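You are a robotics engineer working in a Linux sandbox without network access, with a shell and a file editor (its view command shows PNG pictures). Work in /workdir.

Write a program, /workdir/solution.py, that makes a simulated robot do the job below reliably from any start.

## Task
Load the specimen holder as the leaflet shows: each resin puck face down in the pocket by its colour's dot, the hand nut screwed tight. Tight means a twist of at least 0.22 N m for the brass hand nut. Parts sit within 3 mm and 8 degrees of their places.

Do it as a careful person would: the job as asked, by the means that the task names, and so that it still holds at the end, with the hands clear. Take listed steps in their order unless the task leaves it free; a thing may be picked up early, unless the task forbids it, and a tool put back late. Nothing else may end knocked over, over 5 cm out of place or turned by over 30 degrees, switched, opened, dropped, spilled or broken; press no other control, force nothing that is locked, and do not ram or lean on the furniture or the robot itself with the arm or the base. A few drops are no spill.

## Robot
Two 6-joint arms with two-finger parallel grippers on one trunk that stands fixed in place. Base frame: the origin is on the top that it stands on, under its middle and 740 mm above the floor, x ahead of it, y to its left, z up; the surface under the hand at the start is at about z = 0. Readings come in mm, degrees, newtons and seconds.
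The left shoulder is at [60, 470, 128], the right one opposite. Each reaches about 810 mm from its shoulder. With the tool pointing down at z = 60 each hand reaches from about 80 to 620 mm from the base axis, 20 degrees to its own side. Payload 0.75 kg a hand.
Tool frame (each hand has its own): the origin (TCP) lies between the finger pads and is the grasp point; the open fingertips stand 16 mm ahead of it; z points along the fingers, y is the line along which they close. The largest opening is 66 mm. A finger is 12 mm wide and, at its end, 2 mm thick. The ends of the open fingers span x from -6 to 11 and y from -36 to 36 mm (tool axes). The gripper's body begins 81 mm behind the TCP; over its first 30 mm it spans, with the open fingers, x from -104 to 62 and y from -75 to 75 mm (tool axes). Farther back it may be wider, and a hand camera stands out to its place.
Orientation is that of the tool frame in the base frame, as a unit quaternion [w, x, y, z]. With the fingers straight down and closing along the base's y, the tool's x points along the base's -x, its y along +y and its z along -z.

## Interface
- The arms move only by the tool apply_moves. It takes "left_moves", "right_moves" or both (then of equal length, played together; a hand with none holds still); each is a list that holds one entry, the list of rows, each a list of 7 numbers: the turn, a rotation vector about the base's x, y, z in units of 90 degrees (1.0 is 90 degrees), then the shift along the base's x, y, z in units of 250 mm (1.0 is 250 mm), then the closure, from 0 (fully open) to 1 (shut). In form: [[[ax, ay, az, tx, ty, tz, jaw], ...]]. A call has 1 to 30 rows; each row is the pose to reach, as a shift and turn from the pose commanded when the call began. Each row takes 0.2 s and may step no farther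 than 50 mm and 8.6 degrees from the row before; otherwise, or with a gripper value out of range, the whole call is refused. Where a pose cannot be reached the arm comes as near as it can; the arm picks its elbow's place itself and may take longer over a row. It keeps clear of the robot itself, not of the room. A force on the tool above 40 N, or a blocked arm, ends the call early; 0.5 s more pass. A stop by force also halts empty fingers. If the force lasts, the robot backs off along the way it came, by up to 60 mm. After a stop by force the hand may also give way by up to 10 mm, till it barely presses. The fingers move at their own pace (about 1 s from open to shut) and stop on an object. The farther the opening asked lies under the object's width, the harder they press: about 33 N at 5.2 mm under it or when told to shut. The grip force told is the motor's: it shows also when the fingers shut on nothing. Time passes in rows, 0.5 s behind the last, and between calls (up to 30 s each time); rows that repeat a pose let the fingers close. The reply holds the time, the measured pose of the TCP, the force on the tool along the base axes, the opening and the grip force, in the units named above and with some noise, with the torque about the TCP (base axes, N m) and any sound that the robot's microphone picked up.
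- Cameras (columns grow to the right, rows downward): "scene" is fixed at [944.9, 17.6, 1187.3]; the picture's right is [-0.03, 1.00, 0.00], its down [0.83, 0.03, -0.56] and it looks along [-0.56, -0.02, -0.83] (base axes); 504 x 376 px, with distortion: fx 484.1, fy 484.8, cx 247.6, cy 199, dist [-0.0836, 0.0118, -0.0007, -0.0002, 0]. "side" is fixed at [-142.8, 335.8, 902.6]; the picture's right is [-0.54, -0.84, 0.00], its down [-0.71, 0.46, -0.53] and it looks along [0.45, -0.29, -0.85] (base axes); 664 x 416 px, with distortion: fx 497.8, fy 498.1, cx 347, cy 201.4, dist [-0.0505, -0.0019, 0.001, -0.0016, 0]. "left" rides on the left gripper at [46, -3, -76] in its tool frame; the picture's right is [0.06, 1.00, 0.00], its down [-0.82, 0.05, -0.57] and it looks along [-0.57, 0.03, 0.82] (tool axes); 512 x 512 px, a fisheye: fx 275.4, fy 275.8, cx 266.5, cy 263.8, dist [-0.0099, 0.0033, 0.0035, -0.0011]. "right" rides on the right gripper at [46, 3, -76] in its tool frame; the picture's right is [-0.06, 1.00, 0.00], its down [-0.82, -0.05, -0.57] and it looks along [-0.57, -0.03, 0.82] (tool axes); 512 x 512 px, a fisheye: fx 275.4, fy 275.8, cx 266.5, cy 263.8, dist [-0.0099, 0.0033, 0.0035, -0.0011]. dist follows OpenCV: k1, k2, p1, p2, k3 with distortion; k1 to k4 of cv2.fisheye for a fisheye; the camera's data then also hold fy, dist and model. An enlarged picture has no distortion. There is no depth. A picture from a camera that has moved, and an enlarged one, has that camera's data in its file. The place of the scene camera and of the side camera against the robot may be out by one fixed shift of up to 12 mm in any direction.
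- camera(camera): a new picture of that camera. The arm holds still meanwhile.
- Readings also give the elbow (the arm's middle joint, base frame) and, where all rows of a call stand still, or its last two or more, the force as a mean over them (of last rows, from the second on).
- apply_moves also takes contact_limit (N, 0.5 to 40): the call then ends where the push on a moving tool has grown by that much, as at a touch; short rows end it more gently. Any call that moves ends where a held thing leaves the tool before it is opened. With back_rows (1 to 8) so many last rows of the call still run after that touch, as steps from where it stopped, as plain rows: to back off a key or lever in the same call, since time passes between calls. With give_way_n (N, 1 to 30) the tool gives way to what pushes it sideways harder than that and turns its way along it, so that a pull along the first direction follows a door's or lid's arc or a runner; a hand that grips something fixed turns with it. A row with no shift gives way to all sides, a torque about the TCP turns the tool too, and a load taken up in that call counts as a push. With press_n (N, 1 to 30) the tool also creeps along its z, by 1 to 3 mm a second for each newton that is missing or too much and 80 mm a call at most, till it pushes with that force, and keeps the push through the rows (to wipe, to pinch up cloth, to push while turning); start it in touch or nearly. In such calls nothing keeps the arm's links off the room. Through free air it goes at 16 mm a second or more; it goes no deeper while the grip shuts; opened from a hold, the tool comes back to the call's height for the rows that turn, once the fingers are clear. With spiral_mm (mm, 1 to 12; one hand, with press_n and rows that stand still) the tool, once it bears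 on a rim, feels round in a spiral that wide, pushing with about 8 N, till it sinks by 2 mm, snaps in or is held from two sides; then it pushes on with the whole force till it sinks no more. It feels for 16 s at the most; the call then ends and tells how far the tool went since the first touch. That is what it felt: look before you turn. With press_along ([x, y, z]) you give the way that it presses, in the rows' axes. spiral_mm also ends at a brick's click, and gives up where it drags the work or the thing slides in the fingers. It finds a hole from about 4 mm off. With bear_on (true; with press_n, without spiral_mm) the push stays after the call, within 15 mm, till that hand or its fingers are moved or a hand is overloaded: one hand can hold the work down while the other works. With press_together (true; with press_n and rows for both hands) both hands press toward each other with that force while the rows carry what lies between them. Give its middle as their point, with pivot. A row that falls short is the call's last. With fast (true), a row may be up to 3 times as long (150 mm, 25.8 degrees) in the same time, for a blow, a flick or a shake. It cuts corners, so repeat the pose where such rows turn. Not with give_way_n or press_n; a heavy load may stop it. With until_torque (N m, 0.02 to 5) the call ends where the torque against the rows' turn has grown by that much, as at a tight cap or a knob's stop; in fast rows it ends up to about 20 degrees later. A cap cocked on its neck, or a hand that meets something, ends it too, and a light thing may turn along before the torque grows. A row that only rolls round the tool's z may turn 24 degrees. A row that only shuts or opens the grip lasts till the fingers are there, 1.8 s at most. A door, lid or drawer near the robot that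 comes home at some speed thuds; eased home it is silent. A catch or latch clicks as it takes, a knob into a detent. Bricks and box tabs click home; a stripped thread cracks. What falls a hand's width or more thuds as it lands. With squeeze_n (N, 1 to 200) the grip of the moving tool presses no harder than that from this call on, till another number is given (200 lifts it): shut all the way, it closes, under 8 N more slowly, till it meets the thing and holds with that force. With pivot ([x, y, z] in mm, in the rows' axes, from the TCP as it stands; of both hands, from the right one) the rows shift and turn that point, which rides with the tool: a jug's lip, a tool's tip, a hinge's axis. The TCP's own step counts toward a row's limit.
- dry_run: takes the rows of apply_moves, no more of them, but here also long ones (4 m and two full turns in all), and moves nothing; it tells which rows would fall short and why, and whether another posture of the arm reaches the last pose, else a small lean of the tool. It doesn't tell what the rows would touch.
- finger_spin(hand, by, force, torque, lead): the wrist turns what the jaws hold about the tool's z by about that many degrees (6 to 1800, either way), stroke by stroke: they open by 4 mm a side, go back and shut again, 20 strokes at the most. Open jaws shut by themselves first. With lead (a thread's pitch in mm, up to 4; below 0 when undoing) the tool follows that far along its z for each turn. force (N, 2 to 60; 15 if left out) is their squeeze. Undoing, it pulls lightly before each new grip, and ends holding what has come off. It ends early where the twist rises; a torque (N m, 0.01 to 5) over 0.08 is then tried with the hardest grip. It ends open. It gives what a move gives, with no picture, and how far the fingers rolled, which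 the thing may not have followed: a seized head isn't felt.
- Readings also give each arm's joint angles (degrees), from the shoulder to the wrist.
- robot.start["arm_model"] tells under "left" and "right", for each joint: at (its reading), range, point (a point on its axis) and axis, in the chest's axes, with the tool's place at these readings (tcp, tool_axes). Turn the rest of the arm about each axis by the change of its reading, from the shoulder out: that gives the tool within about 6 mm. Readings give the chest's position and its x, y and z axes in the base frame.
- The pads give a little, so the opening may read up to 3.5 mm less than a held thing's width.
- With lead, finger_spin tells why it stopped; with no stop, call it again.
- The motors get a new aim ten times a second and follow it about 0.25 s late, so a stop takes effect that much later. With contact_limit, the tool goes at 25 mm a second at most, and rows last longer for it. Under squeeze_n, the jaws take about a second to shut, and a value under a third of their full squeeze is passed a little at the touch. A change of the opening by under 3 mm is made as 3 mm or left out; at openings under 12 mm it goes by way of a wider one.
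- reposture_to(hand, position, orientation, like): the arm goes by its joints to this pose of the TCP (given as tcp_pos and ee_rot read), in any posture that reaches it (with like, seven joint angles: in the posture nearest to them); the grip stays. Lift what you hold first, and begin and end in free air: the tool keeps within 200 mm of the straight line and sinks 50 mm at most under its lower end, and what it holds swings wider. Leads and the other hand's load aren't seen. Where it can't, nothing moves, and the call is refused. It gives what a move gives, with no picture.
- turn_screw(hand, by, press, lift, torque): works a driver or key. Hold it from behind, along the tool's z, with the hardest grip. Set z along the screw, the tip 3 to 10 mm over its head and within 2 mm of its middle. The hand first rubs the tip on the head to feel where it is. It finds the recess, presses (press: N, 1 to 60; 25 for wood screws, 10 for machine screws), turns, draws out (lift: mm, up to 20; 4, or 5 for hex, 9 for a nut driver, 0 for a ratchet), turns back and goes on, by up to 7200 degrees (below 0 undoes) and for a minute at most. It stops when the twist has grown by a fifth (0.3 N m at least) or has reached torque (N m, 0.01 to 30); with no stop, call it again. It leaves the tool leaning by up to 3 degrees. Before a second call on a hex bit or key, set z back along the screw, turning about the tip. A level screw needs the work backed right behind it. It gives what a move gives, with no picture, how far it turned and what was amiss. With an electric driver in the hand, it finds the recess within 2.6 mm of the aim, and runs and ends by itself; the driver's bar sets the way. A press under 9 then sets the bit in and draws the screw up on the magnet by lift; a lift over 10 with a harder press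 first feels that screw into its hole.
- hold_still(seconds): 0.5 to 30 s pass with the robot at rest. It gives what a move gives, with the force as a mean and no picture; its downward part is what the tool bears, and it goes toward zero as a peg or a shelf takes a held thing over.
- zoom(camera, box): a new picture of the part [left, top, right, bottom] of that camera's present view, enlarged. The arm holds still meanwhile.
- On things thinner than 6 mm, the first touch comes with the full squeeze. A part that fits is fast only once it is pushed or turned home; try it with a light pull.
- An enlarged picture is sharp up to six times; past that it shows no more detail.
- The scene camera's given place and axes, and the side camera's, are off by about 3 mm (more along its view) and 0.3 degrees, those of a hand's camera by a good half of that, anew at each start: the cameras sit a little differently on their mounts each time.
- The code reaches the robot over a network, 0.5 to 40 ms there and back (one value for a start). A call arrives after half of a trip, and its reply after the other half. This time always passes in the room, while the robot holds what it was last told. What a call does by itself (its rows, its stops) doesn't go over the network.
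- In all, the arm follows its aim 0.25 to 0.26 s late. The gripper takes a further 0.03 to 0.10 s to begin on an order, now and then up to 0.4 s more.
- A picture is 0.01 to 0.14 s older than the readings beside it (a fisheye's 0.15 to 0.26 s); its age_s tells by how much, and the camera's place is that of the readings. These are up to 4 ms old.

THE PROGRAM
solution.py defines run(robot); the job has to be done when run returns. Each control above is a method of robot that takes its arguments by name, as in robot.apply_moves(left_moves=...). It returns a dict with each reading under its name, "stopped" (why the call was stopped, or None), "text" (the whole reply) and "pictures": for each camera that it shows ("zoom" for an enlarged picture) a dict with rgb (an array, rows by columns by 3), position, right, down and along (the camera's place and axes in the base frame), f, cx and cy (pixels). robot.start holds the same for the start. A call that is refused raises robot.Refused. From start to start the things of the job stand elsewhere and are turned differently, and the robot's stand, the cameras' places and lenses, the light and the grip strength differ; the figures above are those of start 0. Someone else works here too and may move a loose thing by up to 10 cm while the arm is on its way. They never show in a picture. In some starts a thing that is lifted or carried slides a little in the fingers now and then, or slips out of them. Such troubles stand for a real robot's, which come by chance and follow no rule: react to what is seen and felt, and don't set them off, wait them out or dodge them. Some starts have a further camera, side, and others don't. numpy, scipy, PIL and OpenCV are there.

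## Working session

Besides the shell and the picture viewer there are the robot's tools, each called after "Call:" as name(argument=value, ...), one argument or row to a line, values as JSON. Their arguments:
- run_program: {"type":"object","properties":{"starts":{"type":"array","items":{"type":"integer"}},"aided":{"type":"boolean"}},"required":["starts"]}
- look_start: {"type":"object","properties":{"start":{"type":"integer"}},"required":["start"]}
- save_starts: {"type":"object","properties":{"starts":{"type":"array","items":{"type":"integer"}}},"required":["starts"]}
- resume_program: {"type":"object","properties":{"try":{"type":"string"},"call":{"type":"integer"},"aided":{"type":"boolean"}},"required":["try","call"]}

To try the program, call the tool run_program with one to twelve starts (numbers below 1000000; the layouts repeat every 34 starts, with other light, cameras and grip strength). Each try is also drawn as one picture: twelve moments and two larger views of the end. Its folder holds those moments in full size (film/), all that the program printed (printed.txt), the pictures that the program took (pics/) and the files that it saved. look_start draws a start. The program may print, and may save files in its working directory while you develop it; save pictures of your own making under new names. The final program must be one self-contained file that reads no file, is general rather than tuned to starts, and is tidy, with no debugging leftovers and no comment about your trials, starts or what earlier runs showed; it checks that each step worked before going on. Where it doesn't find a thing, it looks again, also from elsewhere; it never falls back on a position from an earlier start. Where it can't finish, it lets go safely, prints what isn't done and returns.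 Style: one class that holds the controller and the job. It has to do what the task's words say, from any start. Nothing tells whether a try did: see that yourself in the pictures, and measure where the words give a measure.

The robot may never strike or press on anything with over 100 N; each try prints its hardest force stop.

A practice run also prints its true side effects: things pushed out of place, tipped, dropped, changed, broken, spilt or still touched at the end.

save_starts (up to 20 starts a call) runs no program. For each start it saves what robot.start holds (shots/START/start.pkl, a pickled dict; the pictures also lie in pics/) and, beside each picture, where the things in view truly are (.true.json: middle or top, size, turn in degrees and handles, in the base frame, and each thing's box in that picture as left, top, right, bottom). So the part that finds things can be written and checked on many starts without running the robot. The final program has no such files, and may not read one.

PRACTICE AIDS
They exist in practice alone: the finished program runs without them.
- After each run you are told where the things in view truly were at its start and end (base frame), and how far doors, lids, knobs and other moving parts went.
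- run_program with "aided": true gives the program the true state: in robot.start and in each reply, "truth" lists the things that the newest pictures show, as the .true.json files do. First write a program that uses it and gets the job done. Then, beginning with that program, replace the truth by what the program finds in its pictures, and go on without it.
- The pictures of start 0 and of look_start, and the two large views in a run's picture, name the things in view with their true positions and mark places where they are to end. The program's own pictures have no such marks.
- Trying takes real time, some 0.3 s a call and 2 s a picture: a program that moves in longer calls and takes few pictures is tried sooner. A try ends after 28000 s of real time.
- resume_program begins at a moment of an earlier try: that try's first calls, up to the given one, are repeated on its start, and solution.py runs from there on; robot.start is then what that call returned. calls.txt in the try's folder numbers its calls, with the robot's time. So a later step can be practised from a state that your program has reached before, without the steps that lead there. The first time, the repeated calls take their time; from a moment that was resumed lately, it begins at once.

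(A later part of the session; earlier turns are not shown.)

```bash
cd /workdir; cat src/c_pictures.py src/d_class.py src/e_fit.py
```

```text
# ------------------------------------------------------------------ pictures

def lens_of(picture):
    return Record(focal=np.array([picture["f"], picture.get("fy", picture["f"])]),
                  centre=np.array([picture["cx"], picture["cy"]]),
                  fisheye=np.r_[picture["dist"][::-1], 1] if picture.get("model") == "fisheye" else None)


def to_pixels(view, points):
    """Pixels of points given in the camera's frame."""
    if view.fisheye is None:
        flat = points[..., :2] / np.maximum(points[..., 2:], 1e-3)
    else:
        radius = np.hypot(points[..., 0], points[..., 1]) + 1e-9
        angle = np.arctan2(radius, points[..., 2])
        flat = points[..., :2] * (angle * np.polyval(view.fisheye, angle ** 2) / radius)[..., None]
    return flat * view.focal + view.centre


def to_rays(view, pixels):
    """Unit rays of pixels, in the camera's frame."""
    flat = (pixels - view.centre) / view.focal
    if view.fisheye is None:
        return unit(np.concatenate([flat, np.ones_like(flat[..., :1])], -1))
    angle = radius = norm(flat, axis=-1, keepdims=True)
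    for _ in range(3):
        angle = radius / np.polyval(view.fisheye, angle ** 2)
    return np.concatenate([unit(flat) * np.sin(angle), np.cos(angle)], -1)


def sample(image, pixels):
    """The image's values at any array of pixels, zero outside of it."""
    flat = np.float32(np.clip(pixels, -9, 9999)).reshape(-1, 2)
    padded = np.vstack([flat, np.zeros((1024 - len(flat) % 1024, 2), np.float32)])
    values = cv2.remap(image, padded.reshape(-1, 1024, 2), None, cv2.INTER_LINEAR)
    return values.reshape(len(padded), -1)[:len(flat)].reshape(pixels.shape[:-1] + image.shape[2:])


TONE_AXES = np.float32([[1 / 3, 1 / 3, 1 / 3], [1, -1, 0], [0.5, 0.5, -1]])


def tone_of(rgb):
    """Log brightness, red against green and yellow against blue."""
    return np.log(np.float32(rgb) + 25) @ TONE_AXES.T


# Each colour's hue in the plane of the two colour tones, and how strong it is at the least.
HUES = {"red": (28, 0.25), "yellow": (79, 0.35), "green": (173, 0.12), "blue": (-120, 0.22), "brass": (74, 0.27)}
COLOURS = ("red", "yellow", "green", "blue", "black", "white")


def likeness(tone, colour):
    """How well tones, taken against the table's, suit a colour: from 0 to 1."""
    if colour in HUES:
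        hue, least = HUES[colour]
        along, across = tone[..., 1:] @ polar(1, hue), tone[..., 1:] @ polar(1, hue + 90)
        return ramp(along, least, 1.6 * least) * np.exp(-0.5 * (across / (0.05 + 0.12 * abs(along))) ** 2)
    grey = np.exp(-0.5 * (norm(np.maximum(tone[..., 1:], -0.4 * tone[..., 1:]), axis=-1) / 0.1) ** 2)
    return grey * (ramp(tone[..., 0], -0.55, -1.0) if colour == "black" else ramp(tone[..., 0], -0.3, 0.25))


def clear_pixels(view, opening):
    """Mask of the picture without the fingers, the gripper's body and the dark corners."""
    height, width = view.rgb.shape[:2]
    grid = np.stack(np.meshgrid(np.arange(0.5, width, 2), np.arange(0.5, height, 2)), -1)
    rays = to_rays(view, grid)
    clear = (rays[..., 2] > 0.5) & (rays[..., 1] < 0.68)
    rays = rays @ view.mount[:3, :3].T
    for side in (-1, 1):
        faces = ConvexHull(finger_points(opening, side)).equations
        slope = rays @ faces[:, :3].T
        crossing = (1.5 - faces[:, 3] - faces[:, :3] @ view.mount[:3, 3]) / (slope + 1e-12)
        enter = np.where(slope < 0, crossing, 0).max(-1)
        clear &= enter > np.where(slope > 0, crossing, np.inf).min(-1)
    clear = cv2.resize(np.uint8(clear), (width, height), interpolation=cv2.INTER_NEAREST)
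    return 255 * cv2.erode(clear, np.ones((5, 5), np.uint8), borderValue=0)


def is_clear(view, pixels):
    return sample(view.clear, pixels) > 250


def project_edges(view, pose, edges):
    """Pixels and picture normals of edges, for a thing's pose in the camera's frame."""
    points = carry(pose, edges[:, :3])
    pixels = to_pixels(view, points)
    along = unit(to_pixels(view, points + 0.2 * edges[:, 3:] @ pose[:3, :3].T) - pixels)
    return pixels, along[:, ::-1] * [1, -1]


def probe(view, pixels, normals, reach):
    """Offset to the likeliest edge within reach along each normal, and that edge's strength."""
    width = max(0.9, reach / 7)
    count = int(2 * reach / width) + 4
    offsets = np.arange(-count, count + 1) * width / 2
    line = pixels[:, None] + offsets[:, None] * normals[:, None]
    aside = 1.5 * width * normals[:, None, ::-1] * [1, -1]
    profile = sum(np.float32(sample(view.rgb, line + k * aside)) for k in (-1, 0, 1)) / 3 + 25
    profile = profile / profile.mean(1, keepdims=True) @ TONE_AXES.T
    strength = 5 * norm(gaussian_filter1d(profile, 2, axis=1, order=1, mode="nearest"), axis=2)
    left, middle, right = strength[:, :-2], strength[:, 1:-1], strength[:, 2:]
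    peaks = middle * ((middle >= left) & (middle > right) & (abs(offsets[1:-1]) <= reach))
    best = np.argmax(peaks * np.exp(-2 * (offsets[1:-1] / reach) ** 2), axis=1)
    at = np.arange(len(best)), best
    fine = (left[at] - right[at]) / np.minimum(left[at] - 2 * middle[at] + right[at], -1e-9)
    return offsets[1:-1][best] + np.clip(fine, -1, 1) * width / 4, peaks[at]


def pixel_slopes(view, pose, points, normals, middle):
    """How far the points move along their normals for a twist of the thing about its middle."""
    seen = carry(pose, points)
    pixels = to_pixels(view, seen)
    push = np.column_stack([((to_pixels(view, seen + 0.01 * pose[:3, k]) - pixels) * normals).sum(1)
                            for k in range(3)]) / 0.01
    return np.hstack([push, np.radians(np.cross(points - middle, push))])


def line_field(tone, clear):
    """Each pixel's edge direction as a doubled angle, with a length that saturates."""
    dx, dy = (cv2.Sobel(tone, cv2.CV_32F, k, 1 - k, scale=1 / 8) for k in (1, 0))
    field = np.dstack([(dx * dx - dy * dy).sum(2), 2 * (dx * dy).sum(2)])
    size = np.sqrt(norm(field, axis=2, keepdims=True)) + 1e-6
    inner = cv2.erode(np.uint8(clear), np.ones((3, 3), np.uint8))
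    return field / (size * (size + 0.025)) * inner[..., None]


def stencil(edges, yaw, cell):
    """Level edges, turned by yaw, as a sparse line field."""
    rotation = turn("z", yaw)[:2, :2]
    places = np.rint(edges[:, :2] @ rotation.T / cell).astype(int)
    half = int(norm(edges[:, :2], axis=1).max() / cell) + 2
    image = np.zeros((2 * half + 1, 2 * half + 1, 2), np.float32)
    np.add.at(image, (places[:, 1] + half, places[:, 0] + half), -polar(1, 2 * (bearing(edges[:, 3:]) + yaw)))
    return image / len(edges)


def level_grid(low, high, z, cell):
    """Points of a level rectangle; columns run along x and rows along y."""
    x, y = np.meshgrid(np.arange(low[0], high[0], cell), np.arange(low[1], high[1], cell))
    return np.dstack([x, y, np.full_like(x, z)]).astype(float)


def blob_map(image, radius):
    """By how much each spot of about this radius stands out above all that lies around it."""
    image = cv2.GaussianBlur(image, (0, 0), 0.35 * radius)
    half = int(radius + 4)
    ring = cv2.circle(np.zeros((2 * half + 1,) * 2, np.float32), (half, half), half, 1)
    mean, square = (cv2.filter2D(image ** power, -1, ring / ring.sum()) for power in (1, 2))
    return image - mean - 0.7 * np.sqrt(np.maximum(square - mean ** 2, 0))


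def peaks_of(score, count, apart):
    """Row and column of the highest peaks that lie at least so many cells apart."""
    score, found = np.float32(score), []
    for _ in range(count):
        row, column = np.unravel_index(np.argmax(score), score.shape)
        found.append((row, column))
        score = cv2.circle(score.copy(), (int(column), int(row)), int(apart), -1e9, -1)
    return found


# ------------------------------------------------------------------ the controller and the job

BENCH = np.array([[100.0, -500.0], [540.0, 500.0]])
LARGE = {"base": 0.0, "disc": BOARD_TOP, "plate": BOARD_TOP}

# Spread of an arm's unknown errors: joint zeros, the camera's seat, the foot's height and tilt.
ERROR_SPREAD = np.array([0.8, 0.6, 0.6, 2.5, 2.5, 2.5, 1.2, 1.2, 1.8, 0.15, 0.15, 0.15, 1, 0.25, 0.25])


# Survey poses of the left hand, mirrored for the right: x, y, z, yaw, lean ahead, lean aside.
SURVEY = [(340, 240, 215, 0, -10, 0), (400, 270, 180, 50, -15, 0), (330, 170, 130, -25, 10, 15),
          (330, 30, 190, -40, -5, 0), (290, 50, 170, -120, 5, 0), (230, 210, 190, -135, -15, 0),
          (260, 310, 170, -80, 0, 0), (330, 330, 200, 20, 10, 0)]
REST = {hand: shift(270, 440 * side, 250) @ DOWN for hand, side in SIDE.items()}


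# Where the middle of a picture lies in the tool frame: for a close look, a wider one and one from afar.
CLOSE, WIDER, AFAR = np.array([[-26.0, 0, 78], [-56, 0, 148], [-205, 0, 135]])

PINS = ("first pin", "second pin", "third pin")
PUCKS = tuple(colour + " puck" for colour in COLOURS)
SMALL = PUCKS + ("nut",) + PINS
STAGES = (("disc",), PUCKS, PINS, ("plate",), ("nut",))

# For each kind of part: its width in the fingers, the heights at which it can be gripped, how far
# the tool may lean from its axis to put it in, how far it slides in, and the slants to set it down at.
HANDLING = {
    "disc": Record(width=30, heights=(17.5, 20), lean=45, entry=63, slants=(0,)),
    "plate": Record(width=30, heights=(13.5, 16), lean=45, entry=39, slants=(0,)),
    "puck": Record(width=30, heights=(17.5, 20, 12, 6.5), lean=35, entry=10, slants=(0, 12, 24, 90, 180)),
    "pin": Record(width=12, heights=(27,), lean=60, entry=9, slants=(0, 90)),
    "nut": Record(width=36, heights=(10,), lean=35, entry=19, slants=(0, 12, 24, 90, 180)),
}
AROUND = turn("z", np.arange(0, 360, 15))
GAPS = np.array([9, 5.5, 3.5])
HOVER = 45.0
CONTACT = 6.5
TURNS_AT_A_PART = 10

# The nut's grip for screwing, the last joint's swing to each side, and the twists in N m at which
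# a stroke stops, at which tightening ends, and from which on the nut counts as tight.
SCREW_GRIP = shift(z=10) @ DOWN @ shift(z=-8)
STROKE = 135.0
STROKE_STOP, FULL_TWIST, TIGHT = 0.25, 0.4, 0.3


def kind_of(name):
    return name.split()[-1]


def form_of(name):
    return SHAPES[kind_of(name)]


def colour_of(name):
    return name.split()[0] if name in PUCKS else "brass"


class Setback(Exception):
    """A step that did not work out this time."""


class Loader:
    def __init__(self, robot):
        self.robot = robot
        self.reading = robot.start
        self.things = {}
        self.seated = ["base"]
        self.pockets = {}
        self.turns = Counter()
        self.scans = 0
        self.arms = {}
        for hand in HANDS:
            picture = robot.start["pictures"][hand]
            self.arms[hand] = Record(
                mount=inv(self.read_pose(hand)) @ self.picture_pose(picture), lens=lens_of(picture),
                size=len(picture["rgb"]), white=np.zeros(3, np.float32), error=np.zeros(len(ERROR_SPREAD)),
                command=self.read_pose(hand), closure=0.0, held=None, grip=None, source=None)
            self.add(hand, "hand", self.tool(hand))
        self.add("trunk", "trunk", np.eye(4))

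    # -------------------------------------------------------------- where the hands and cameras are

    def read_pose(self, hand):
        w, x, y, z = self.reading[hand + "_ee_rot"]
        return pose_of(Rotation.from_quat([x, y, z, w]), self.reading[hand + "_tcp_pos"])

    @staticmethod
    def picture_pose(picture):
        axes = np.column_stack([picture["right"], picture["down"], picture["along"]])
        return pose_of(Rotation.from_matrix(axes), picture["position"])

    def stand(self, hand):
        """Where the arm's foot truly is against where it is meant to be."""
        z, roll, pitch = self.arms[hand].error[12:]
        return twisted(np.eye(4), np.array([0, 0, z, roll, pitch, 0]), SHOULDER[hand])

    def true_pose(self, hand, joints):
        return self.stand(hand) @ forward(hand, joints + self.arms[hand].error[:6])

    def joints_for(self, hand, pose):
        """The joint readings at which the tool truly has this pose."""
        return inverse(hand, inv(self.stand(hand)) @ pose) - self.arms[hand].error[:6]

    def joints(self, hand):
        return inverse(hand, self.read_pose(hand))

    def tool(self, hand):
        return self.true_pose(hand, self.joints(hand))

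    def camera_seat(self, hand):
        return self.arms[hand].mount @ from_twist(self.arms[hand].error[6:12])

    def eye(self, view):
        return self.true_pose(view.hand, view.joints) @ self.camera_seat(view.hand)

    def make_view(self, hand, picture):
        tool = self.picture_pose(picture) @ inv(self.arms[hand].mount)
        view = Record(hand=hand, rgb=picture["rgb"], joints=inverse(hand, tool),
                      mount=self.camera_seat(hand), **vars(lens_of(picture)))
        view.clear = clear_pixels(view, self.reading[hand + "_opening"])
        return view

    def pixels(self, view, points):
        return to_pixels(view, carry(inv(self.eye(view)), points))

    # -------------------------------------------------------------- fitting shapes to pictures

    def hidden(self, points, eye, but):
        """Which points the known things, but for the named ones, hide from the eye."""
        hidden = np.zeros(len(points), bool)
        for name, thing in self.things.items():
            if name not in but:
                back = inv(thing.pose)
                hidden |= behind(thing.form.solids, carry(back, points), carry(back, [eye])[0], thing.margin)
        return hidden

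    def measure(self, name, form, pose, view, reach):
        """Offsets in mm from the shape's visible edges to the edges in one view."""
        eye = self.eye(view)
        seen = inv(eye) @ pose
        origin = inv(seen)[:3, 3]
        edges = edges_of(form, origin)
        total = len(edges)
        pixels, normals = project_edges(view, seen, edges)
        keep = is_clear(view, pixels) & ~self.hidden(carry(pose, edges[:, :3]), eye[:3, 3], (name, view.hand, "trunk"))
        if keep.sum() < 8:
            return None
        points, pixels, normals = edges[keep, :3], pixels[keep], normals[keep]
        scale = view.focal[0] / np.median(norm(points - origin, axis=1))
        offsets, strength = probe(view, pixels, normals, max(2.0, reach * scale))
        return Record(offsets=offsets / scale, trust=strength ** 2 / (strength ** 2 + 0.05 ** 2),
                      slopes=pixel_slopes(view, seen, points, normals, form.middle) / scale,
                      noise=np.hypot(0.5 / scale, form.roughness), reach=max(2.0 / scale, reach),
                      share=len(points) / total, pixels=pixels)

    def fit(self, name, form, pose, views, spread, reaches, slack=0.5):
        """Pull a pose onto the edges in the views.

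        The spread tells how far each part of the pose may be off, and the slack how far each
        view's own place may be. Gives the pose, the share of edges that agree and how much of
        the shape was in sight.
        """
        weights = np.r_[spread, np.full(3 * len(views), slack)] ** -2.0
        state = np.zeros(len(weights))
        for reach in reaches:
            now = twisted(pose, state[:6], form.middle)
            seen = [(k, self.measure(name, form, now @ shift(*state[6 + 3 * k:9 + 3 * k]), view, reach))
                    for k, view in enumerate(views)]
            seen = [(k, edges) for k, edges in seen if edges]
            if not seen:
                return Record(pose=pose, quality=0.0, share=0.0)
            slopes = np.vstack([np.hstack([e.slopes, np.kron(np.eye(len(views))[k], e.slopes[:, :3])])
                                for k, e in seen])
            offsets = np.concatenate([e.offsets for _, e in seen])
            trust = np.concatenate([e.trust for _, e in seen])
            noise, span, worth = np.vstack([np.tile([e.noise, e.reach, 30 * e.share / len(e.offsets)],
                                                    (len(e.offsets), 1)) for _, e in seen]).T
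            step = np.zeros(len(state))
            for width in (span / 2, span / 3, span / 4, span / 4):
                weight = worth * trust / noise ** 2 / (1 + ((offsets - slopes @ step) / width) ** 2) ** 2
                information = (slopes.T * weight) @ slopes
                step = np.linalg.solve(information + np.diag(weights),
                                       (slopes.T * weight) @ offsets - weights * state)
            state += step
        agree = trust * (abs(offsets - slopes @ step) < 1.8 * noise)
        return Record(pose=twisted(pose, state[:6], form.middle), quality=np.average(agree, weights=worth),
                      share=sum(e.share for _, e in seen), information=information[:6, :6])

    def plan_view(self, view, grid, steep=0.55):
        """Tones of the grid's points in a view, and which of them it shows steeply from above."""
        eye = self.eye(view)
        pixels = to_pixels(view, carry(inv(eye), grid))
        shown = is_clear(view, pixels) & (unit(eye[:3, 3] - grid)[..., 2] > steep)
        return tone_of(sample(view.rgb, pixels)) - self.arms[view.hand].white, shown

    def match_level(self, form, views, area, foot, yaws, sizes=(1,), count=1, apart=40):
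        """Likely poses of a large flat thing that has its middle within the area."""
        body, cell = form.solids[0], 2.0
        edges = np.vstack([trace(rim(body.radius, body.high, half=body.half), form.step),
                           form.above[abs(form.above[:, 2] - body.high) < 1]])
        border = body.radius + norm(body.half) + 10
        grid = level_grid(area[0] - border, area[1] + border, foot + body.high, cell)
        plans = [self.plan_view(view, grid) for view in views]
        field = sum(line_field(*plan) for plan in plans) / np.maximum(sum(c for _, c in plans), 1)[..., None]
        field = cv2.GaussianBlur(np.float32(field), (0, 0), 1.3)
        best, turned = np.full(grid.shape[:2], -1.0), np.zeros(grid.shape[:2])
        for yaw in yaws:
            for size in sizes:
                pattern = stencil(edges, yaw, cell / size)
                half = len(pattern) // 2
                score = cv2.matchTemplate(np.pad(field, [(half, half)] * 2 + [(0, 0)]), pattern, cv2.TM_CCORR)
                turned[score > best] = yaw
                best = np.maximum(best, score)
        best[((grid[..., :2] < area[0]) | (grid[..., :2] > area[1])).any(-1)] = -1
        return [shift(*grid[at][:2], foot) @ turn("z", turned[at]) for at in peaks_of(best, count, apart / cell)]

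    # -------------------------------------------------------------- calibration

    def sight(self, name, view, search):
        """A large part's pose in one camera's frame, however wrong that camera's place is."""
        form = SHAPES[name]
        if name not in self.things:
            guesses = self.match_level(form, [view], BENCH + [[80, 100], [-80, -100]], LARGE[name],
                                       np.arange(0, form.period, 5), (0.94, 1, 1.06), count=2)
        elif search:
            pose = self.things[name].pose
            guesses = self.match_level(form, [view], pose[:2, 3] + np.array([[-55], [55]]), LARGE[name],
                                       yaw_of(pose) + np.arange(-8, 9, 4), (0.95, 1, 1.05))
        else:
            guesses = [self.things[name].pose]
        reaches = (8, 8, 6, 5, 4, 3, 2, 1.5, 1) if search else (4, 3, 2, 1.5, 1)
        fits = [self.fit(name, form, guess, [view], [20, 20, 20, 6, 6, 6], reaches, 0.01) for guess in guesses]
        best = max(fits, key=lambda fit: fit.quality * min(fit.share, 0.7))
        steep = unit(self.eye(view)[:3, 3] - best.pose[:3, 3])[2] > 0.65
        if best.quality < 0.6 or best.share < 0.6 or tilt_of(best.pose) > 12 or not steep:
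            return None
        if name not in self.things:
            self.add(name, name, shift(*best.pose[:2, 3], LARGE[name]) @ turn("z", yaw_of(best.pose)))
        spread = inv(best.information + 1e-3 * np.eye(6)) + np.diag([0.3, 0.3, 0.3, 0.15, 0.15, 0.1]) ** 2
        return Record(name=name, view=view, seen=inv(self.eye(view)) @ best.pose,
                      whiten=np.linalg.cholesky(inv(spread)).T)

    def calibrate(self, sightings):
        """Find the arms' errors and the large parts' places that explain all the sightings."""
        sightings = sorted(sightings, key=lambda s: s.view.hand)
        names = sorted({s.name for s in sightings})
        joints = [np.reshape([s.view.joints for s in sightings if s.view.hand == hand], (-1, 6)) for hand in HANDS]
        which = [names.index(s.name) for s in sightings]
        middles = np.array([shift(*SHAPES[s.name].middle) for s in sightings])
        periods = np.array([SHAPES[s.name].period for s in sightings])
        seen, whiten = np.array([s.seen for s in sightings]), np.array([s.whiten for s in sightings])

        def residuals(values):
            errors, places = np.split(values.copy(), [2 * len(ERROR_SPREAD)])
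            errors, (x, y, z, yaw) = errors.reshape(2, -1), places.reshape(-1, 4).T
            poses = shift(x, y, z) @ turn("z", yaw)
            for name, pose in zip(names, poses):
                self.things[name].pose = pose
            for hand, error in zip(HANDS, errors):
                self.arms[hand].error = error
            found = np.concatenate([self.true_pose(hand, q) @ self.camera_seat(hand)
                                    for hand, q in zip(HANDS, joints)]) @ seen
            apart = yaw_of(found) - yaw[which]
            alike = poses[which] @ turn("z", apart - wrap(apart, periods))
            miss = np.einsum("kij,kj->ki", whiten, to_twist(inv(found @ middles) @ alike @ middles))
            miss /= (1 + (miss ** 2).sum(1, keepdims=True) / 16) ** 0.4
            return np.r_[(errors / ERROR_SPREAD).ravel(), miss.ravel(),
                         np.arcsinh(5 * (z - [LARGE[name] for name in names]))]

        start = np.concatenate([self.arms[hand].error for hand in HANDS]
                               + [np.r_[self.things[n].pose[:3, 3], yaw_of(self.things[n].pose)] for n in names])
        residuals(least_squares(residuals, start, method="lm", ftol=1e-3, max_nfev=8 * len(start)).x)

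    def add(self, name, kind, pose):
        self.things[name] = Record(kind=kind, form=SHAPES[kind], pose=pose, margin=3 if kind == "hand" else -0.5)
```

```bash
cd /workdir; cat src/e_gind.py src/f_motion.py
```

```text
    # -------------------------------------------------------------- finding things

    def resolve_turn(self, name, views):
        """Of the turns in which a large part looks nearly alike, take the one that fits best."""
        thing = self.things[name]

        def agreement(pose):
            seen = [self.measure(name, thing.form, pose, view, 1.5) for view in self.facing(views, pose[:3, 3])]
            return sum((e.trust * (abs(e.offsets) < 1.8 * e.noise) - 0.5).sum() for e in seen if e)

        thing.pose = max(thing.pose @ turn("z", np.arange(0, 360, thing.form.period)), key=agreement)

    def facing(self, views, point):
        """The views that show a point from above."""
        return [view for view in views if self.plan_view(view, point[None], 0.45)[1][0]]

    def set_white(self, views):
        """Take the table's tone as each camera's white."""
        grid = level_grid(*BENCH, 0, 12)
        for hand, arm in self.arms.items():
            plans = [self.plan_view(view, grid) for view in views if view.hand == hand]
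            tones = np.vstack([tone[shown] for tone, shown in plans])
            arm.white = arm.white + np.median(tones[tones[:, 0] >= np.median(tones[:, 0])], axis=0)

    def mean_over(self, views, points, value, steep=0.55):
        """A function of the points' tones, averaged over the views that show them."""
        total = count = 0
        for view in views:
            tone, shown = self.plan_view(view, points, steep)
            total, count = total + value(tone) * shown, count + shown
        return np.float32(total / (count + 0.05))

    def find_boards(self, views):
        form = SHAPES["board"]
        for hand, side in SIDE.items():
            area = np.sort([[220, 100 * side], [440, 380 * side]], axis=0)
            own = [view for view in views if view.hand == hand]
            guess, = self.match_level(form, own, area, 0, np.arange(0, 180, 4))
            found = self.fit(None, form, guess, own, [5, 5, 0.01, 0.01, 0.01, 3], (5, 3, 2, 1.5))
            self.add(hand + " board", "board", found.pose)

    def find_leaflet(self, views):
        """The leaflet stands where its print comes out sharpest when all views are laid on it."""
        cell, best = 4, (0, None)
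        grid = level_grid((15, -440), (135, 440), 0, cell)
        window = ramp(abs(np.arange(-220, 221, cell)), 220, 180)
        for x in range(450, 551, 10):
            for yaw in (-4, 0, 4):
                plane = shift(x) @ turn("z", yaw) @ turn("y", -60)
                mosaic = self.mean_over(views, carry(plane, grid), lambda tone: tone[..., 0], -1)
                sharp = np.convolve((np.diff(mosaic, axis=1) ** 2).sum(1), window, "same")
                if sharp.max() > best[0]:
                    best = sharp.max(), plane @ shift(y=grid[np.argmax(sharp), 0, 1])
        self.add("leaflet", "leaflet", best[1])

    def read_dots(self, views):
        """Each puck's pocket, by the dots on the disc."""
        dots = carry(self.things["disc"].pose, np.column_stack([DOTS, np.full(len(DOTS), DISC_TOP)]))
        patches = dots[:, None] + rim(1.5, 0)[::8]
        suits = [self.mean_over(views, patches, lambda tone: likeness(tone, colour)).mean(1) for colour in COLOURS]
        return dict(zip(PUCKS, linear_sum_assignment(np.array(suits), maximize=True)[1]))

    def room(self, points, but):
        """How far the points are from all known things but the named ones; below zero is inside."""
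        flat = points.reshape(-1, 3)
        room = np.full(len(flat), 50.0)
        for name, thing in self.things.items():
            if name not in but:
                near = norm(flat - thing.pose[:3, 3], axis=1) < thing.form.reach + 50
                room[near] = np.minimum(room[near], distance(thing.form, carry(inv(thing.pose), flat[near])))
        return room.reshape(points.shape[:-1])

    def tint(self, name, points, views):
        """How much the views show a small part's colour at the points."""
        return self.mean_over(views, points, lambda tone: likeness(tone, colour_of(name)), 0.45)

    def seeds(self, name, views, area):
        """Places in the area where the views agree on a blob of a part's colour, likeliest first."""
        cell = 3
        grid = np.array([level_grid(area[0] - 30, area[1] + 30, z, cell) for z in (6, 16, 26, 36, 48)])
        blobs = np.array([blob_map(level, form_of(name).solids[0].radius / cell) for level in self.tint(name, grid, views)])
        blobs[((grid[..., :2] < area[0]) | (grid[..., :2] > area[1])).any(-1)] = 0
        likely = blobs > 0.03
        blobs[likely] *= self.room(grid[likely], [name]) > 4
        best, level = blobs.max(0), blobs.argmax(0)
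        best *= best == cv2.dilate(best, np.ones((5, 5), np.uint8))
        return [grid[level[at]][at] for at in peaks_of(best, 6, 14 / cell) if best[at] > max(0.03, 0.4 * best.max())]

    def postures(self, name, seed, views):
        """Poses of a small part near the seed that fill its colour's blob, a few for each slant."""
        form, cell, half = form_of(name), 2.0, 20
        cube = np.stack(np.meshgrid(*[np.arange(-half, half + 1)] * 3, indexing="ij"), -1)
        filled = self.tint(name, seed + cell * cube, views).ravel()
        strides = np.array([(2 * half + 1) ** 2, 2 * half + 1, 1])
        moves = cube[half - 4:half + 5, half - 4:half + 5, half - 5:half + 6].reshape(-1, 3)
        inside, outside = lining(form, -2), lining(form, 3)
        poses = []
        for slant, span, count in POSTURES[kind_of(name)]:
            turns = turn("z", np.arange(0, span, 15)) @ turn("y", slant) @ shift(*-form.middle)
            cells = [(np.rint(carry(turns, points) / cell).astype(int) + half) @ strides for points in (inside, outside)]
            score = np.subtract(*[filled[index[..., None] + moves @ strides].mean(1) for index in cells])
            score[carry(turns, form.cloud)[..., 2].min(1)[:, None] + seed[2] + cell * moves[:, 2] < -2] = -1
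            for part in np.array_split(np.arange(len(turns)), count):
                which, move = np.unravel_index(np.argmax(score[part]), score[part].shape)
                poses.append(shift(*seed + cell * moves[move]) @ turns[part[which]])
        return poses

    def guesses(self, name, views, area):
        """Sets of poses that a small part may have: where it was, on a blob of its colour, under a ring."""
        form = form_of(name)
        if name in self.things:
            yield [self.things[name].pose]
        for seed in self.seeds(name, views, area):
            if facing := self.facing(views, seed):
                yield self.postures(name, seed, facing)
        for foot in (0, BOARD_TOP) if name not in PINS else ():
            for pose in self.match_level(form, views, area, foot, [0], count=12, apart=15):
                if self.merit(name, Record(pose=pose, quality=1.0, share=2.0), views) > 0.3:
                    yield [pose]

    def tones_on(self, name, pose, points, views):
        """Tones of points on a part's surface in each view, and which of them show there."""
        tones, shown = map(np.array, zip(*[self.plan_view(view, carry(pose, points), -1) for view in views]))
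        for row, view in zip(shown, views):
            eye = self.eye(view)[:3, 3]
            row &= ~behind(form_of(name).solids, points, carry(inv(pose), [eye])[0], -0.7)
            row &= ~self.hidden(carry(pose, points), eye, (name, view.hand, "trunk"))
        return tones, shown

    def face_evidence(self, name, pose, views):
        """Above zero where a puck's lower end shows the metal spot, or its upper end shows none."""
        evidence = 0.0
        for z, sense in ((0, 1), (PUCK_HEIGHT, -1)):
            points = np.vstack([rim(3, z)[::4], rim(11, z)[::4]])
            for view, tones, shown in zip(views, *self.tones_on(name, pose, points, views)):
                facing = -sense * unit(carry(inv(pose), [self.eye(view)[:3, 3]])[0] - [0, 0, z])[2]
                spot, ring = (tone[ok] for tone, ok in zip(np.split(tones, 2), np.split(shown, 2)))
                if facing > 0.25 and min(len(spot), len(ring)) > 4:
                    contrast = norm(np.median(spot, axis=0) - np.median(ring, axis=0))
                    evidence += sense * facing ** 2 * (2 * ramp(contrast, 0.04, 0.14) - 1)
        return evidence

    def merit(self, name, found, views):
        """How well a fitted small part agrees with the edges and colours seen and with the other things."""
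        def buried(points):
            return np.mean(np.minimum(self.room(points, [name]), points[:, 2]) < -1)

        core = carry(found.pose, lining(form_of(name), -3))
        overlap = buried(core)
        if name == "nut":
            overlap += 0.3 * buried(carry(found.pose, rim(12, 0.7)))
        if name in PINS:
            tones, shown = self.tones_on(name, found.pose, rim(3.9, 3.5)[::3], views)
            overlap += 0.3 * likeness(tones[shown], "brass").sum() / (shown.sum() + 3)
        tint = self.tint(name, core, views).mean()
        return found.quality * ramp(tint, 0.08, 0.42) * ramp(found.share, 0.4, 1.4) - overlap

    def cover(self, name, pose, views):
        """How much of its colour a small part's silhouette covers, less what else it covers."""
        form, total = form_of(name), 0.0
        coloured = form.solids[:1] if name in PINS else form.solids
        for view in views:
            eye = carry(inv(pose), [self.eye(view)[:3, 3]])[0]
            points = form.middle + level_grid((-27, -27), (28, 28), 0, 1.2).reshape(-1, 3) @ across(eye - form.middle)
            points = carry(pose, points[behind(coloured, 2 * points - eye, eye, 0)])
            tone, shown = self.plan_view(view, points, -1)
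            shown &= ~self.hidden(points, self.eye(view)[:3, 3], (name, view.hand, "trunk"))
            total += (likeness(tone[shown], colour_of(name)) - 0.35).sum()
        return total / len(views) / (35 * form.solids[0].radius)

    def examine(self, name, poses, views):
        """The best fit of a small part that starts from one of the poses, with its merit."""
        form = form_of(name)
        views = self.facing(views, carry(poses[0], [form.middle])[0])
        if len(views) < 2:
            return Record(merit=0.0)
        fits = [Record(pose=pose) for pose in poses]
        if name not in PUCKS:
            fits += [Record(pose=flipped(form, pose)) for pose in poses]
        for keep, spread, reaches in ((4, 4, (4, 3, 2)), (1, 2, (2.5, 2, 1.5, 1, 0.8))):
            fits = [self.fit(name, form, fit.pose, views, spread * np.array([1, 1, 1, 5, 5, 0.01]), reaches, 0.6)
                    for fit in fits]
            for fit in fits:
                fit.merit = self.merit(name, fit, views)
            fits = sorted(fits, key=lambda fit: -fit.merit - 1.5 * self.cover(name, fit.pose, views))[:keep]
        if name in PUCKS and self.face_evidence(name, fits[0].pose, views) < 0:
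            fits[0].pose = flipped(form, fits[0].pose)
        return fits[0]

    def find_small(self, name, views, area):
        """The best fit of a small part within the area, with its merit."""
        best = Record(merit=0.0)
        for poses in self.guesses(name, views, area):
            best = max(best, self.examine(name, poses, views), key=lambda fit: fit.merit)
            if best.merit > 0.72:
                break
        return best

    def find_large(self, name, views, area):
        """Find a large part that has been moved or dropped; tells whether it was seen."""
        thing = self.things[name]
        if name in self.seated:
            feet, yaws, spread = [thing.pose[2, 3]], np.arange(-28, 29, 4), [4, 4, 1, 0.3, 0.3, 3]
        else:
            feet, yaws, spread = range(0, 55, 9), np.arange(0, 60, 5), [6, 6, 6, 6, 6, 3]
        best = max((self.fit(name, thing.form, guess, views, spread, (8, 6, 5, 4, 3, 2, 1.5, 1)) for foot in feet
                    for guess in self.match_level(thing.form, views, area, foot, yaw_of(thing.pose) + yaws, count=2)),
                   key=lambda fit: fit.quality * min(fit.share, 0.5))
        if best.quality > 0.55:
            self.shift_thing(name, best.pose)
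            if name not in self.seated:
                self.resolve_turn(name, views)
        return best.quality > 0.55

    # -------------------------------------------------------------- moving

    def call(self, control, **arguments):
        try:
            reply = getattr(self.robot, control)(**arguments)
        except self.robot.Refused as refusal:
            raise Setback(f"{control} was refused: {refusal}") from None
        if "left_tcp_pos" in reply:
            self.reading = reply
            for hand, arm in self.arms.items():
                self.things[hand].pose = self.tool(hand)
                if arm.held:
                    self.things[arm.held].pose = self.things[hand].pose @ arm.grip
        return reply

    def resync(self, hand):
        """Command the pose that the hand has, so that its command is known."""
        joints = self.joints(hand)
        command = forward(hand, joints - friction_lag(joints).mean(0))
        x, y, z, w = Rotation.from_matrix(command[:3, :3]).as_quat().tolist()
        self.call("reposture_to", hand=hand, position=command[:3, 3].tolist(), orientation=[w, x, y, z],
                  like=list(self.reading[hand + "_joint angles"]))
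        self.arms[hand].command = command

    def rows(self, hand, poses):
        arm = self.arms[hand]
        turns = Rotation.from_matrix(poses[:, :3, :3] @ arm.command[:3, :3].T).as_rotvec(degrees=True)
        shifts = poses[:, :3, 3] - arm.command[:3, 3]
        return {hand + "_moves": [np.column_stack([turns / 90, shifts / 250,
                                                   np.full(len(poses), arm.closure)]).tolist()]}

    def send(self, hand, commands, **limits):
        """Play joint commands. A move that is stopped or falls short raises Setback."""
        arm = self.arms[hand]
        commands = np.vstack([inverse(hand, arm.command), commands])
        for _ in range(6):
            poses = forward(hand, commands)
            steps = to_twist(inv(poses[:-1]) @ poses[1:])
            long = np.flatnonzero((norm(steps[:, :3], axis=1) > 48) | (norm(steps[:, 3:], axis=1) > 8.3))
            if not len(long):
                break
            commands = np.insert(commands, long + 1, (commands[long] + commands[long + 1]) / 2, axis=0)
        for batch in np.array_split(poses[1:], (len(poses) + 28) // 30):
            reply = self.call("apply_moves", **self.rows(hand, batch), **limits)
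            arm.command = batch[-1]
            trouble = reply["stopped"] or next((key for key in reply if "out of reach" in key), None)
            if trouble:
                arm.command = self.read_pose(hand)
                self.resync(hand)
                raise Setback(f"the {hand} hand stopped: {trouble}")

    def follow(self, hand, path):
        """Lead the joints along a path, commanding ahead of each by what its friction holds back."""
        before = np.vstack([self.joints(hand)] * 2 + [path])[:-2]
        sense = np.clip((path - before) / 0.03, -1, 1)
        rising, falling = np.moveaxis(friction_lag(path), 1, 0)
        commands = path - rising * (1 + sense) / 2 - falling * (1 - sense) / 2
        self.send(hand, np.vstack([commands, commands[-1]]))

    def crowding(self, hand, tools, opening, but=(), wish=3.0):
        """For each tool pose, a cost that grows where the hand and its load have less room than wished."""
        arm = self.arms[hand]
        points = hand_points(round(opening))
        need = 1 + 0.06 * (FINGER[0, 0] - points[:, 2])
        if arm.held and wish > 10:
            load = carry(arm.grip, self.things[arm.held].form.cloud[::6])
            points, need = np.vstack([points, load]), np.r_[need, np.ones(len(load))]
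        points = carry(tools, points)
        slack = np.minimum(self.room(points, (hand, arm.held, *but)), points[..., 2]) - need
        return (0.06 * (2 + need) * ramp(slack / (wish + 1.5 * need), 1, 0) ** 2).sum(-1) + 1000 * (slack.min(-1) < 0)

    def travel(self, hand, target):
        """Swing the arm to a tool pose, in an arc that is high enough to clear everything."""
        start, end = self.joints(hand), self.joints_for(hand, target)

        def arc(hop, count):
            share = shares(count)[:, None]
            return start + (end - start) * eased(share) - np.sin(np.pi * share) * [0, hop, 0, 0, 0, 0]

        opening = self.reading[hand + "_opening"]
        hop = min((1, 4, 8, 14, 22), key=lambda hop: hop / 4 + self.crowding(
            hand, self.true_pose(hand, arc(hop, 20)), opening, wish=35).sum())
        poses = forward(hand, np.vstack([start, arc(hop, 20)]))
        steps = to_twist(inv(poses[:-1]) @ poses[1:])
        pace = np.maximum(norm(steps[:, :3], axis=1) / 40, norm(steps[:, 3:], axis=1) / 8).max()
        self.follow(hand, arc(hop, int(20 * pace) + 3))

    def rise(self, hand, height):
        """Go straight up by the height, or as far as the arm reaches."""
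        path = self.joints_for(hand, shift(z=height * eased(shares(int(height / 9) + 2))) @ self.tool(hand))
        within = path[:, 2] > 24
        if within.any():
            self.follow(hand, path[within])

    def miss(self, hand, target):
        """The twist, in the base's axes, that takes the fingertips to where the target pose has them."""
        tips = shift(z=FINGER[0, 0] + 6 * bool(self.arms[hand].held))
        now, target = self.tool(hand) @ tips, target @ tips
        turning = Rotation.from_matrix(target[:3, :3] @ now[:3, :3].T).as_rotvec(degrees=True)
        return np.r_[target[:3, 3] - now[:3, 3], turning]

    def nudge(self, hand, twist):
        """Move the command by a twist about the fingertips, in the base's axes."""
        now = self.tool(hand)
        tips = carry(now, [[0, 0, FINGER[0, 0]]])[0]
        step = self.joints_for(hand, twisted(np.eye(4), twist, tips) @ now) - self.joints(hand)
        count = int(norm(twist[:3]) / 6) + 1
        self.send(hand, inverse(hand, self.arms[hand].command) + step * shares(count)[:, None])

    def lower(self, hand, target, entry=0.0, guided=False):
        """Go straight down to the target, lining up before coming within the entry height of it.

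        A guided tool is left to its guide below that height. The hand never backs up on the way,
        which keeps its joints on one side of their friction. Gives the height at which the tool
        ended, which is above zero where something held it up.
        """
        miss = self.miss(hand, target)
        if -miss[2] > entry + 24:
            heights = -miss[2] + (miss[2] + entry + 18) * shares(int(-miss[2] - entry) // 8 + 1)
            self.follow(hand, self.joints_for(hand, shift(z=heights) @ target))
            miss = self.miss(hand, target)
        touched = np.inf
        for _ in range(70):
            height = -miss[2]
            push = self.reading[hand + "_force"][2] * (height < entry + 12)
            if push > CONTACT and (touched - height < 0.6 or push > 2 * CONTACT):
                self.nudge(hand, np.array([0, 0, 6, 0, 0, 0]))
                return height
            if height < 1:
                break
            inside = height < entry - 1.5
            drop = min(0.6 * height + 0.4, 5 if inside else 3 if norm(miss[:2]) < 0.9 or height > entry + 9 else 1)
            drop, touched = (1.5, height) if push > CONTACT else (drop, np.inf)
            gain = 0.0 if guided and inside else 0.5
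            self.nudge(hand, np.r_[gain * deadened(miss[:2], 0.35), -drop, 0.3 * deadened(miss[3:], 0.6)])
            miss = self.miss(hand, target)
        return -miss[2]

    def roll(self, hand, angle, pace, **limits):
        """Turn only the last joint, to the angle at so many degrees a row; tells what stopped it."""
        arm = self.arms[hand]
        by = angle - inverse(hand, arm.command)[5]
        rows = np.outer(by * shares(int(abs(by) / pace) + 1), np.r_[arm.command[:3, 2] / 90, 0, 0, 0, 0])
        rows[:, 6] = arm.closure
        stopped = self.call("apply_moves", **{hand + "_moves": [rows.tolist()]}, **limits)["stopped"]
        arm.command = self.read_pose(hand) if stopped else arm.command @ turn("z", by)
        return stopped

    def set_fingers(self, hand, opening):
        """Open the fingers to so many mm, or with 0 shut them; gives the opening reached."""
        arm = self.arms[hand]
        closure = float(np.clip(1 - opening / FULL_OPENING, 0, 1))
        if closure != arm.closure:
            arm.closure = closure
            self.send(hand, [inverse(hand, arm.command)] * 3)
        return self.reading[hand + "_opening"]

    def park(self, hand):
        if norm(self.miss(hand, REST[hand])[:3]) > 40:
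            self.travel(hand, REST[hand])

    # -------------------------------------------------------------- looking

    def picture(self, hand, centre=(0, 0, 0), radius=np.inf):
        """A picture of a ball in the room by the hand's camera, enlarged unless the ball is large."""
        lens, size = self.arms[hand].lens, self.arms[hand].size
        seen = carry(inv(self.tool(hand) @ self.camera_seat(hand)), [centre])[0]
        half = max(lens.focal[0] * np.arctan(radius / norm(seen)), size / 12)
        if half > 0.36 * size:
            return self.make_view(hand, self.call("camera", camera=hand)["pictures"][hand])
        middle = np.clip(to_pixels(lens, seen), half, size - half)
        box = [int(value) for value in np.r_[middle - half, middle + half]]
        return self.make_view(hand, self.call("zoom", camera=hand, box=box)["pictures"]["zoom"])

    def look(self, hand, centre, radius, count=2, aim=CLOSE):
        """Yield pictures of a ball in the room from directions that differ."""
        if not self.arms[hand].held:
            self.set_fingers(hand, FULL_OPENING)
        leans = np.array([turn("y", -ahead) @ turn("x", aside) for ahead in (-12, 0, 12, 27) for aside in (-25, 0, 25)])
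        tools = (shift(*centre) @ AROUND[:, None] @ leans @ DOWN @ shift(*-aim)).reshape(-1, 4, 4)
        rays = unit((tools @ self.arms[hand].mount)[:, :3, 3] - centre)
        joints = self.joints_for(hand, tools)
        cost = strain(hand, joints) + ((rays[:, 2] - 0.74) / 0.08) ** 2 + (lean_of(tools) / 25) ** 2
        likely = cost < 25
        cost[likely] += self.crowding(hand, tools[likely], FULL_OPENING, wish=30)
        for _ in range(count):
            best = np.argmin(cost + abs(joints - self.joints(hand)).max(1) / 40)
            if cost[best] > 500 or not likely[best]:
                break
            self.travel(hand, tools[best])
            yield self.picture(hand, centre, radius)
            cost += 25 * ramp(rays @ rays[best], 0.55, 1)

    def scan(self):
        """Wide pictures of the bench by both hands, each time from somewhat other places."""
        swing = 30 * np.sin(2 * self.scans)
        self.scans += 1
        views = []
        for hand, side in SIDE.items():
            self.park(OTHER[hand])
            self.set_fingers(hand, FULL_OPENING)
            for x, y, z, yaw, ahead, aside in SURVEY:
                tool = (shift(x - abs(swing), side * (y + swing), z + abs(swing)) @ turn("z", side * (yaw + swing))
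                        @ turn("y", -ahead) @ turn("x", side * aside) @ DOWN)
                if np.isfinite(strain(hand, self.joints_for(hand, tool))):
                    self.travel(hand, tool)
                    views.append(self.picture(hand))
            self.park(hand)
        return views
```

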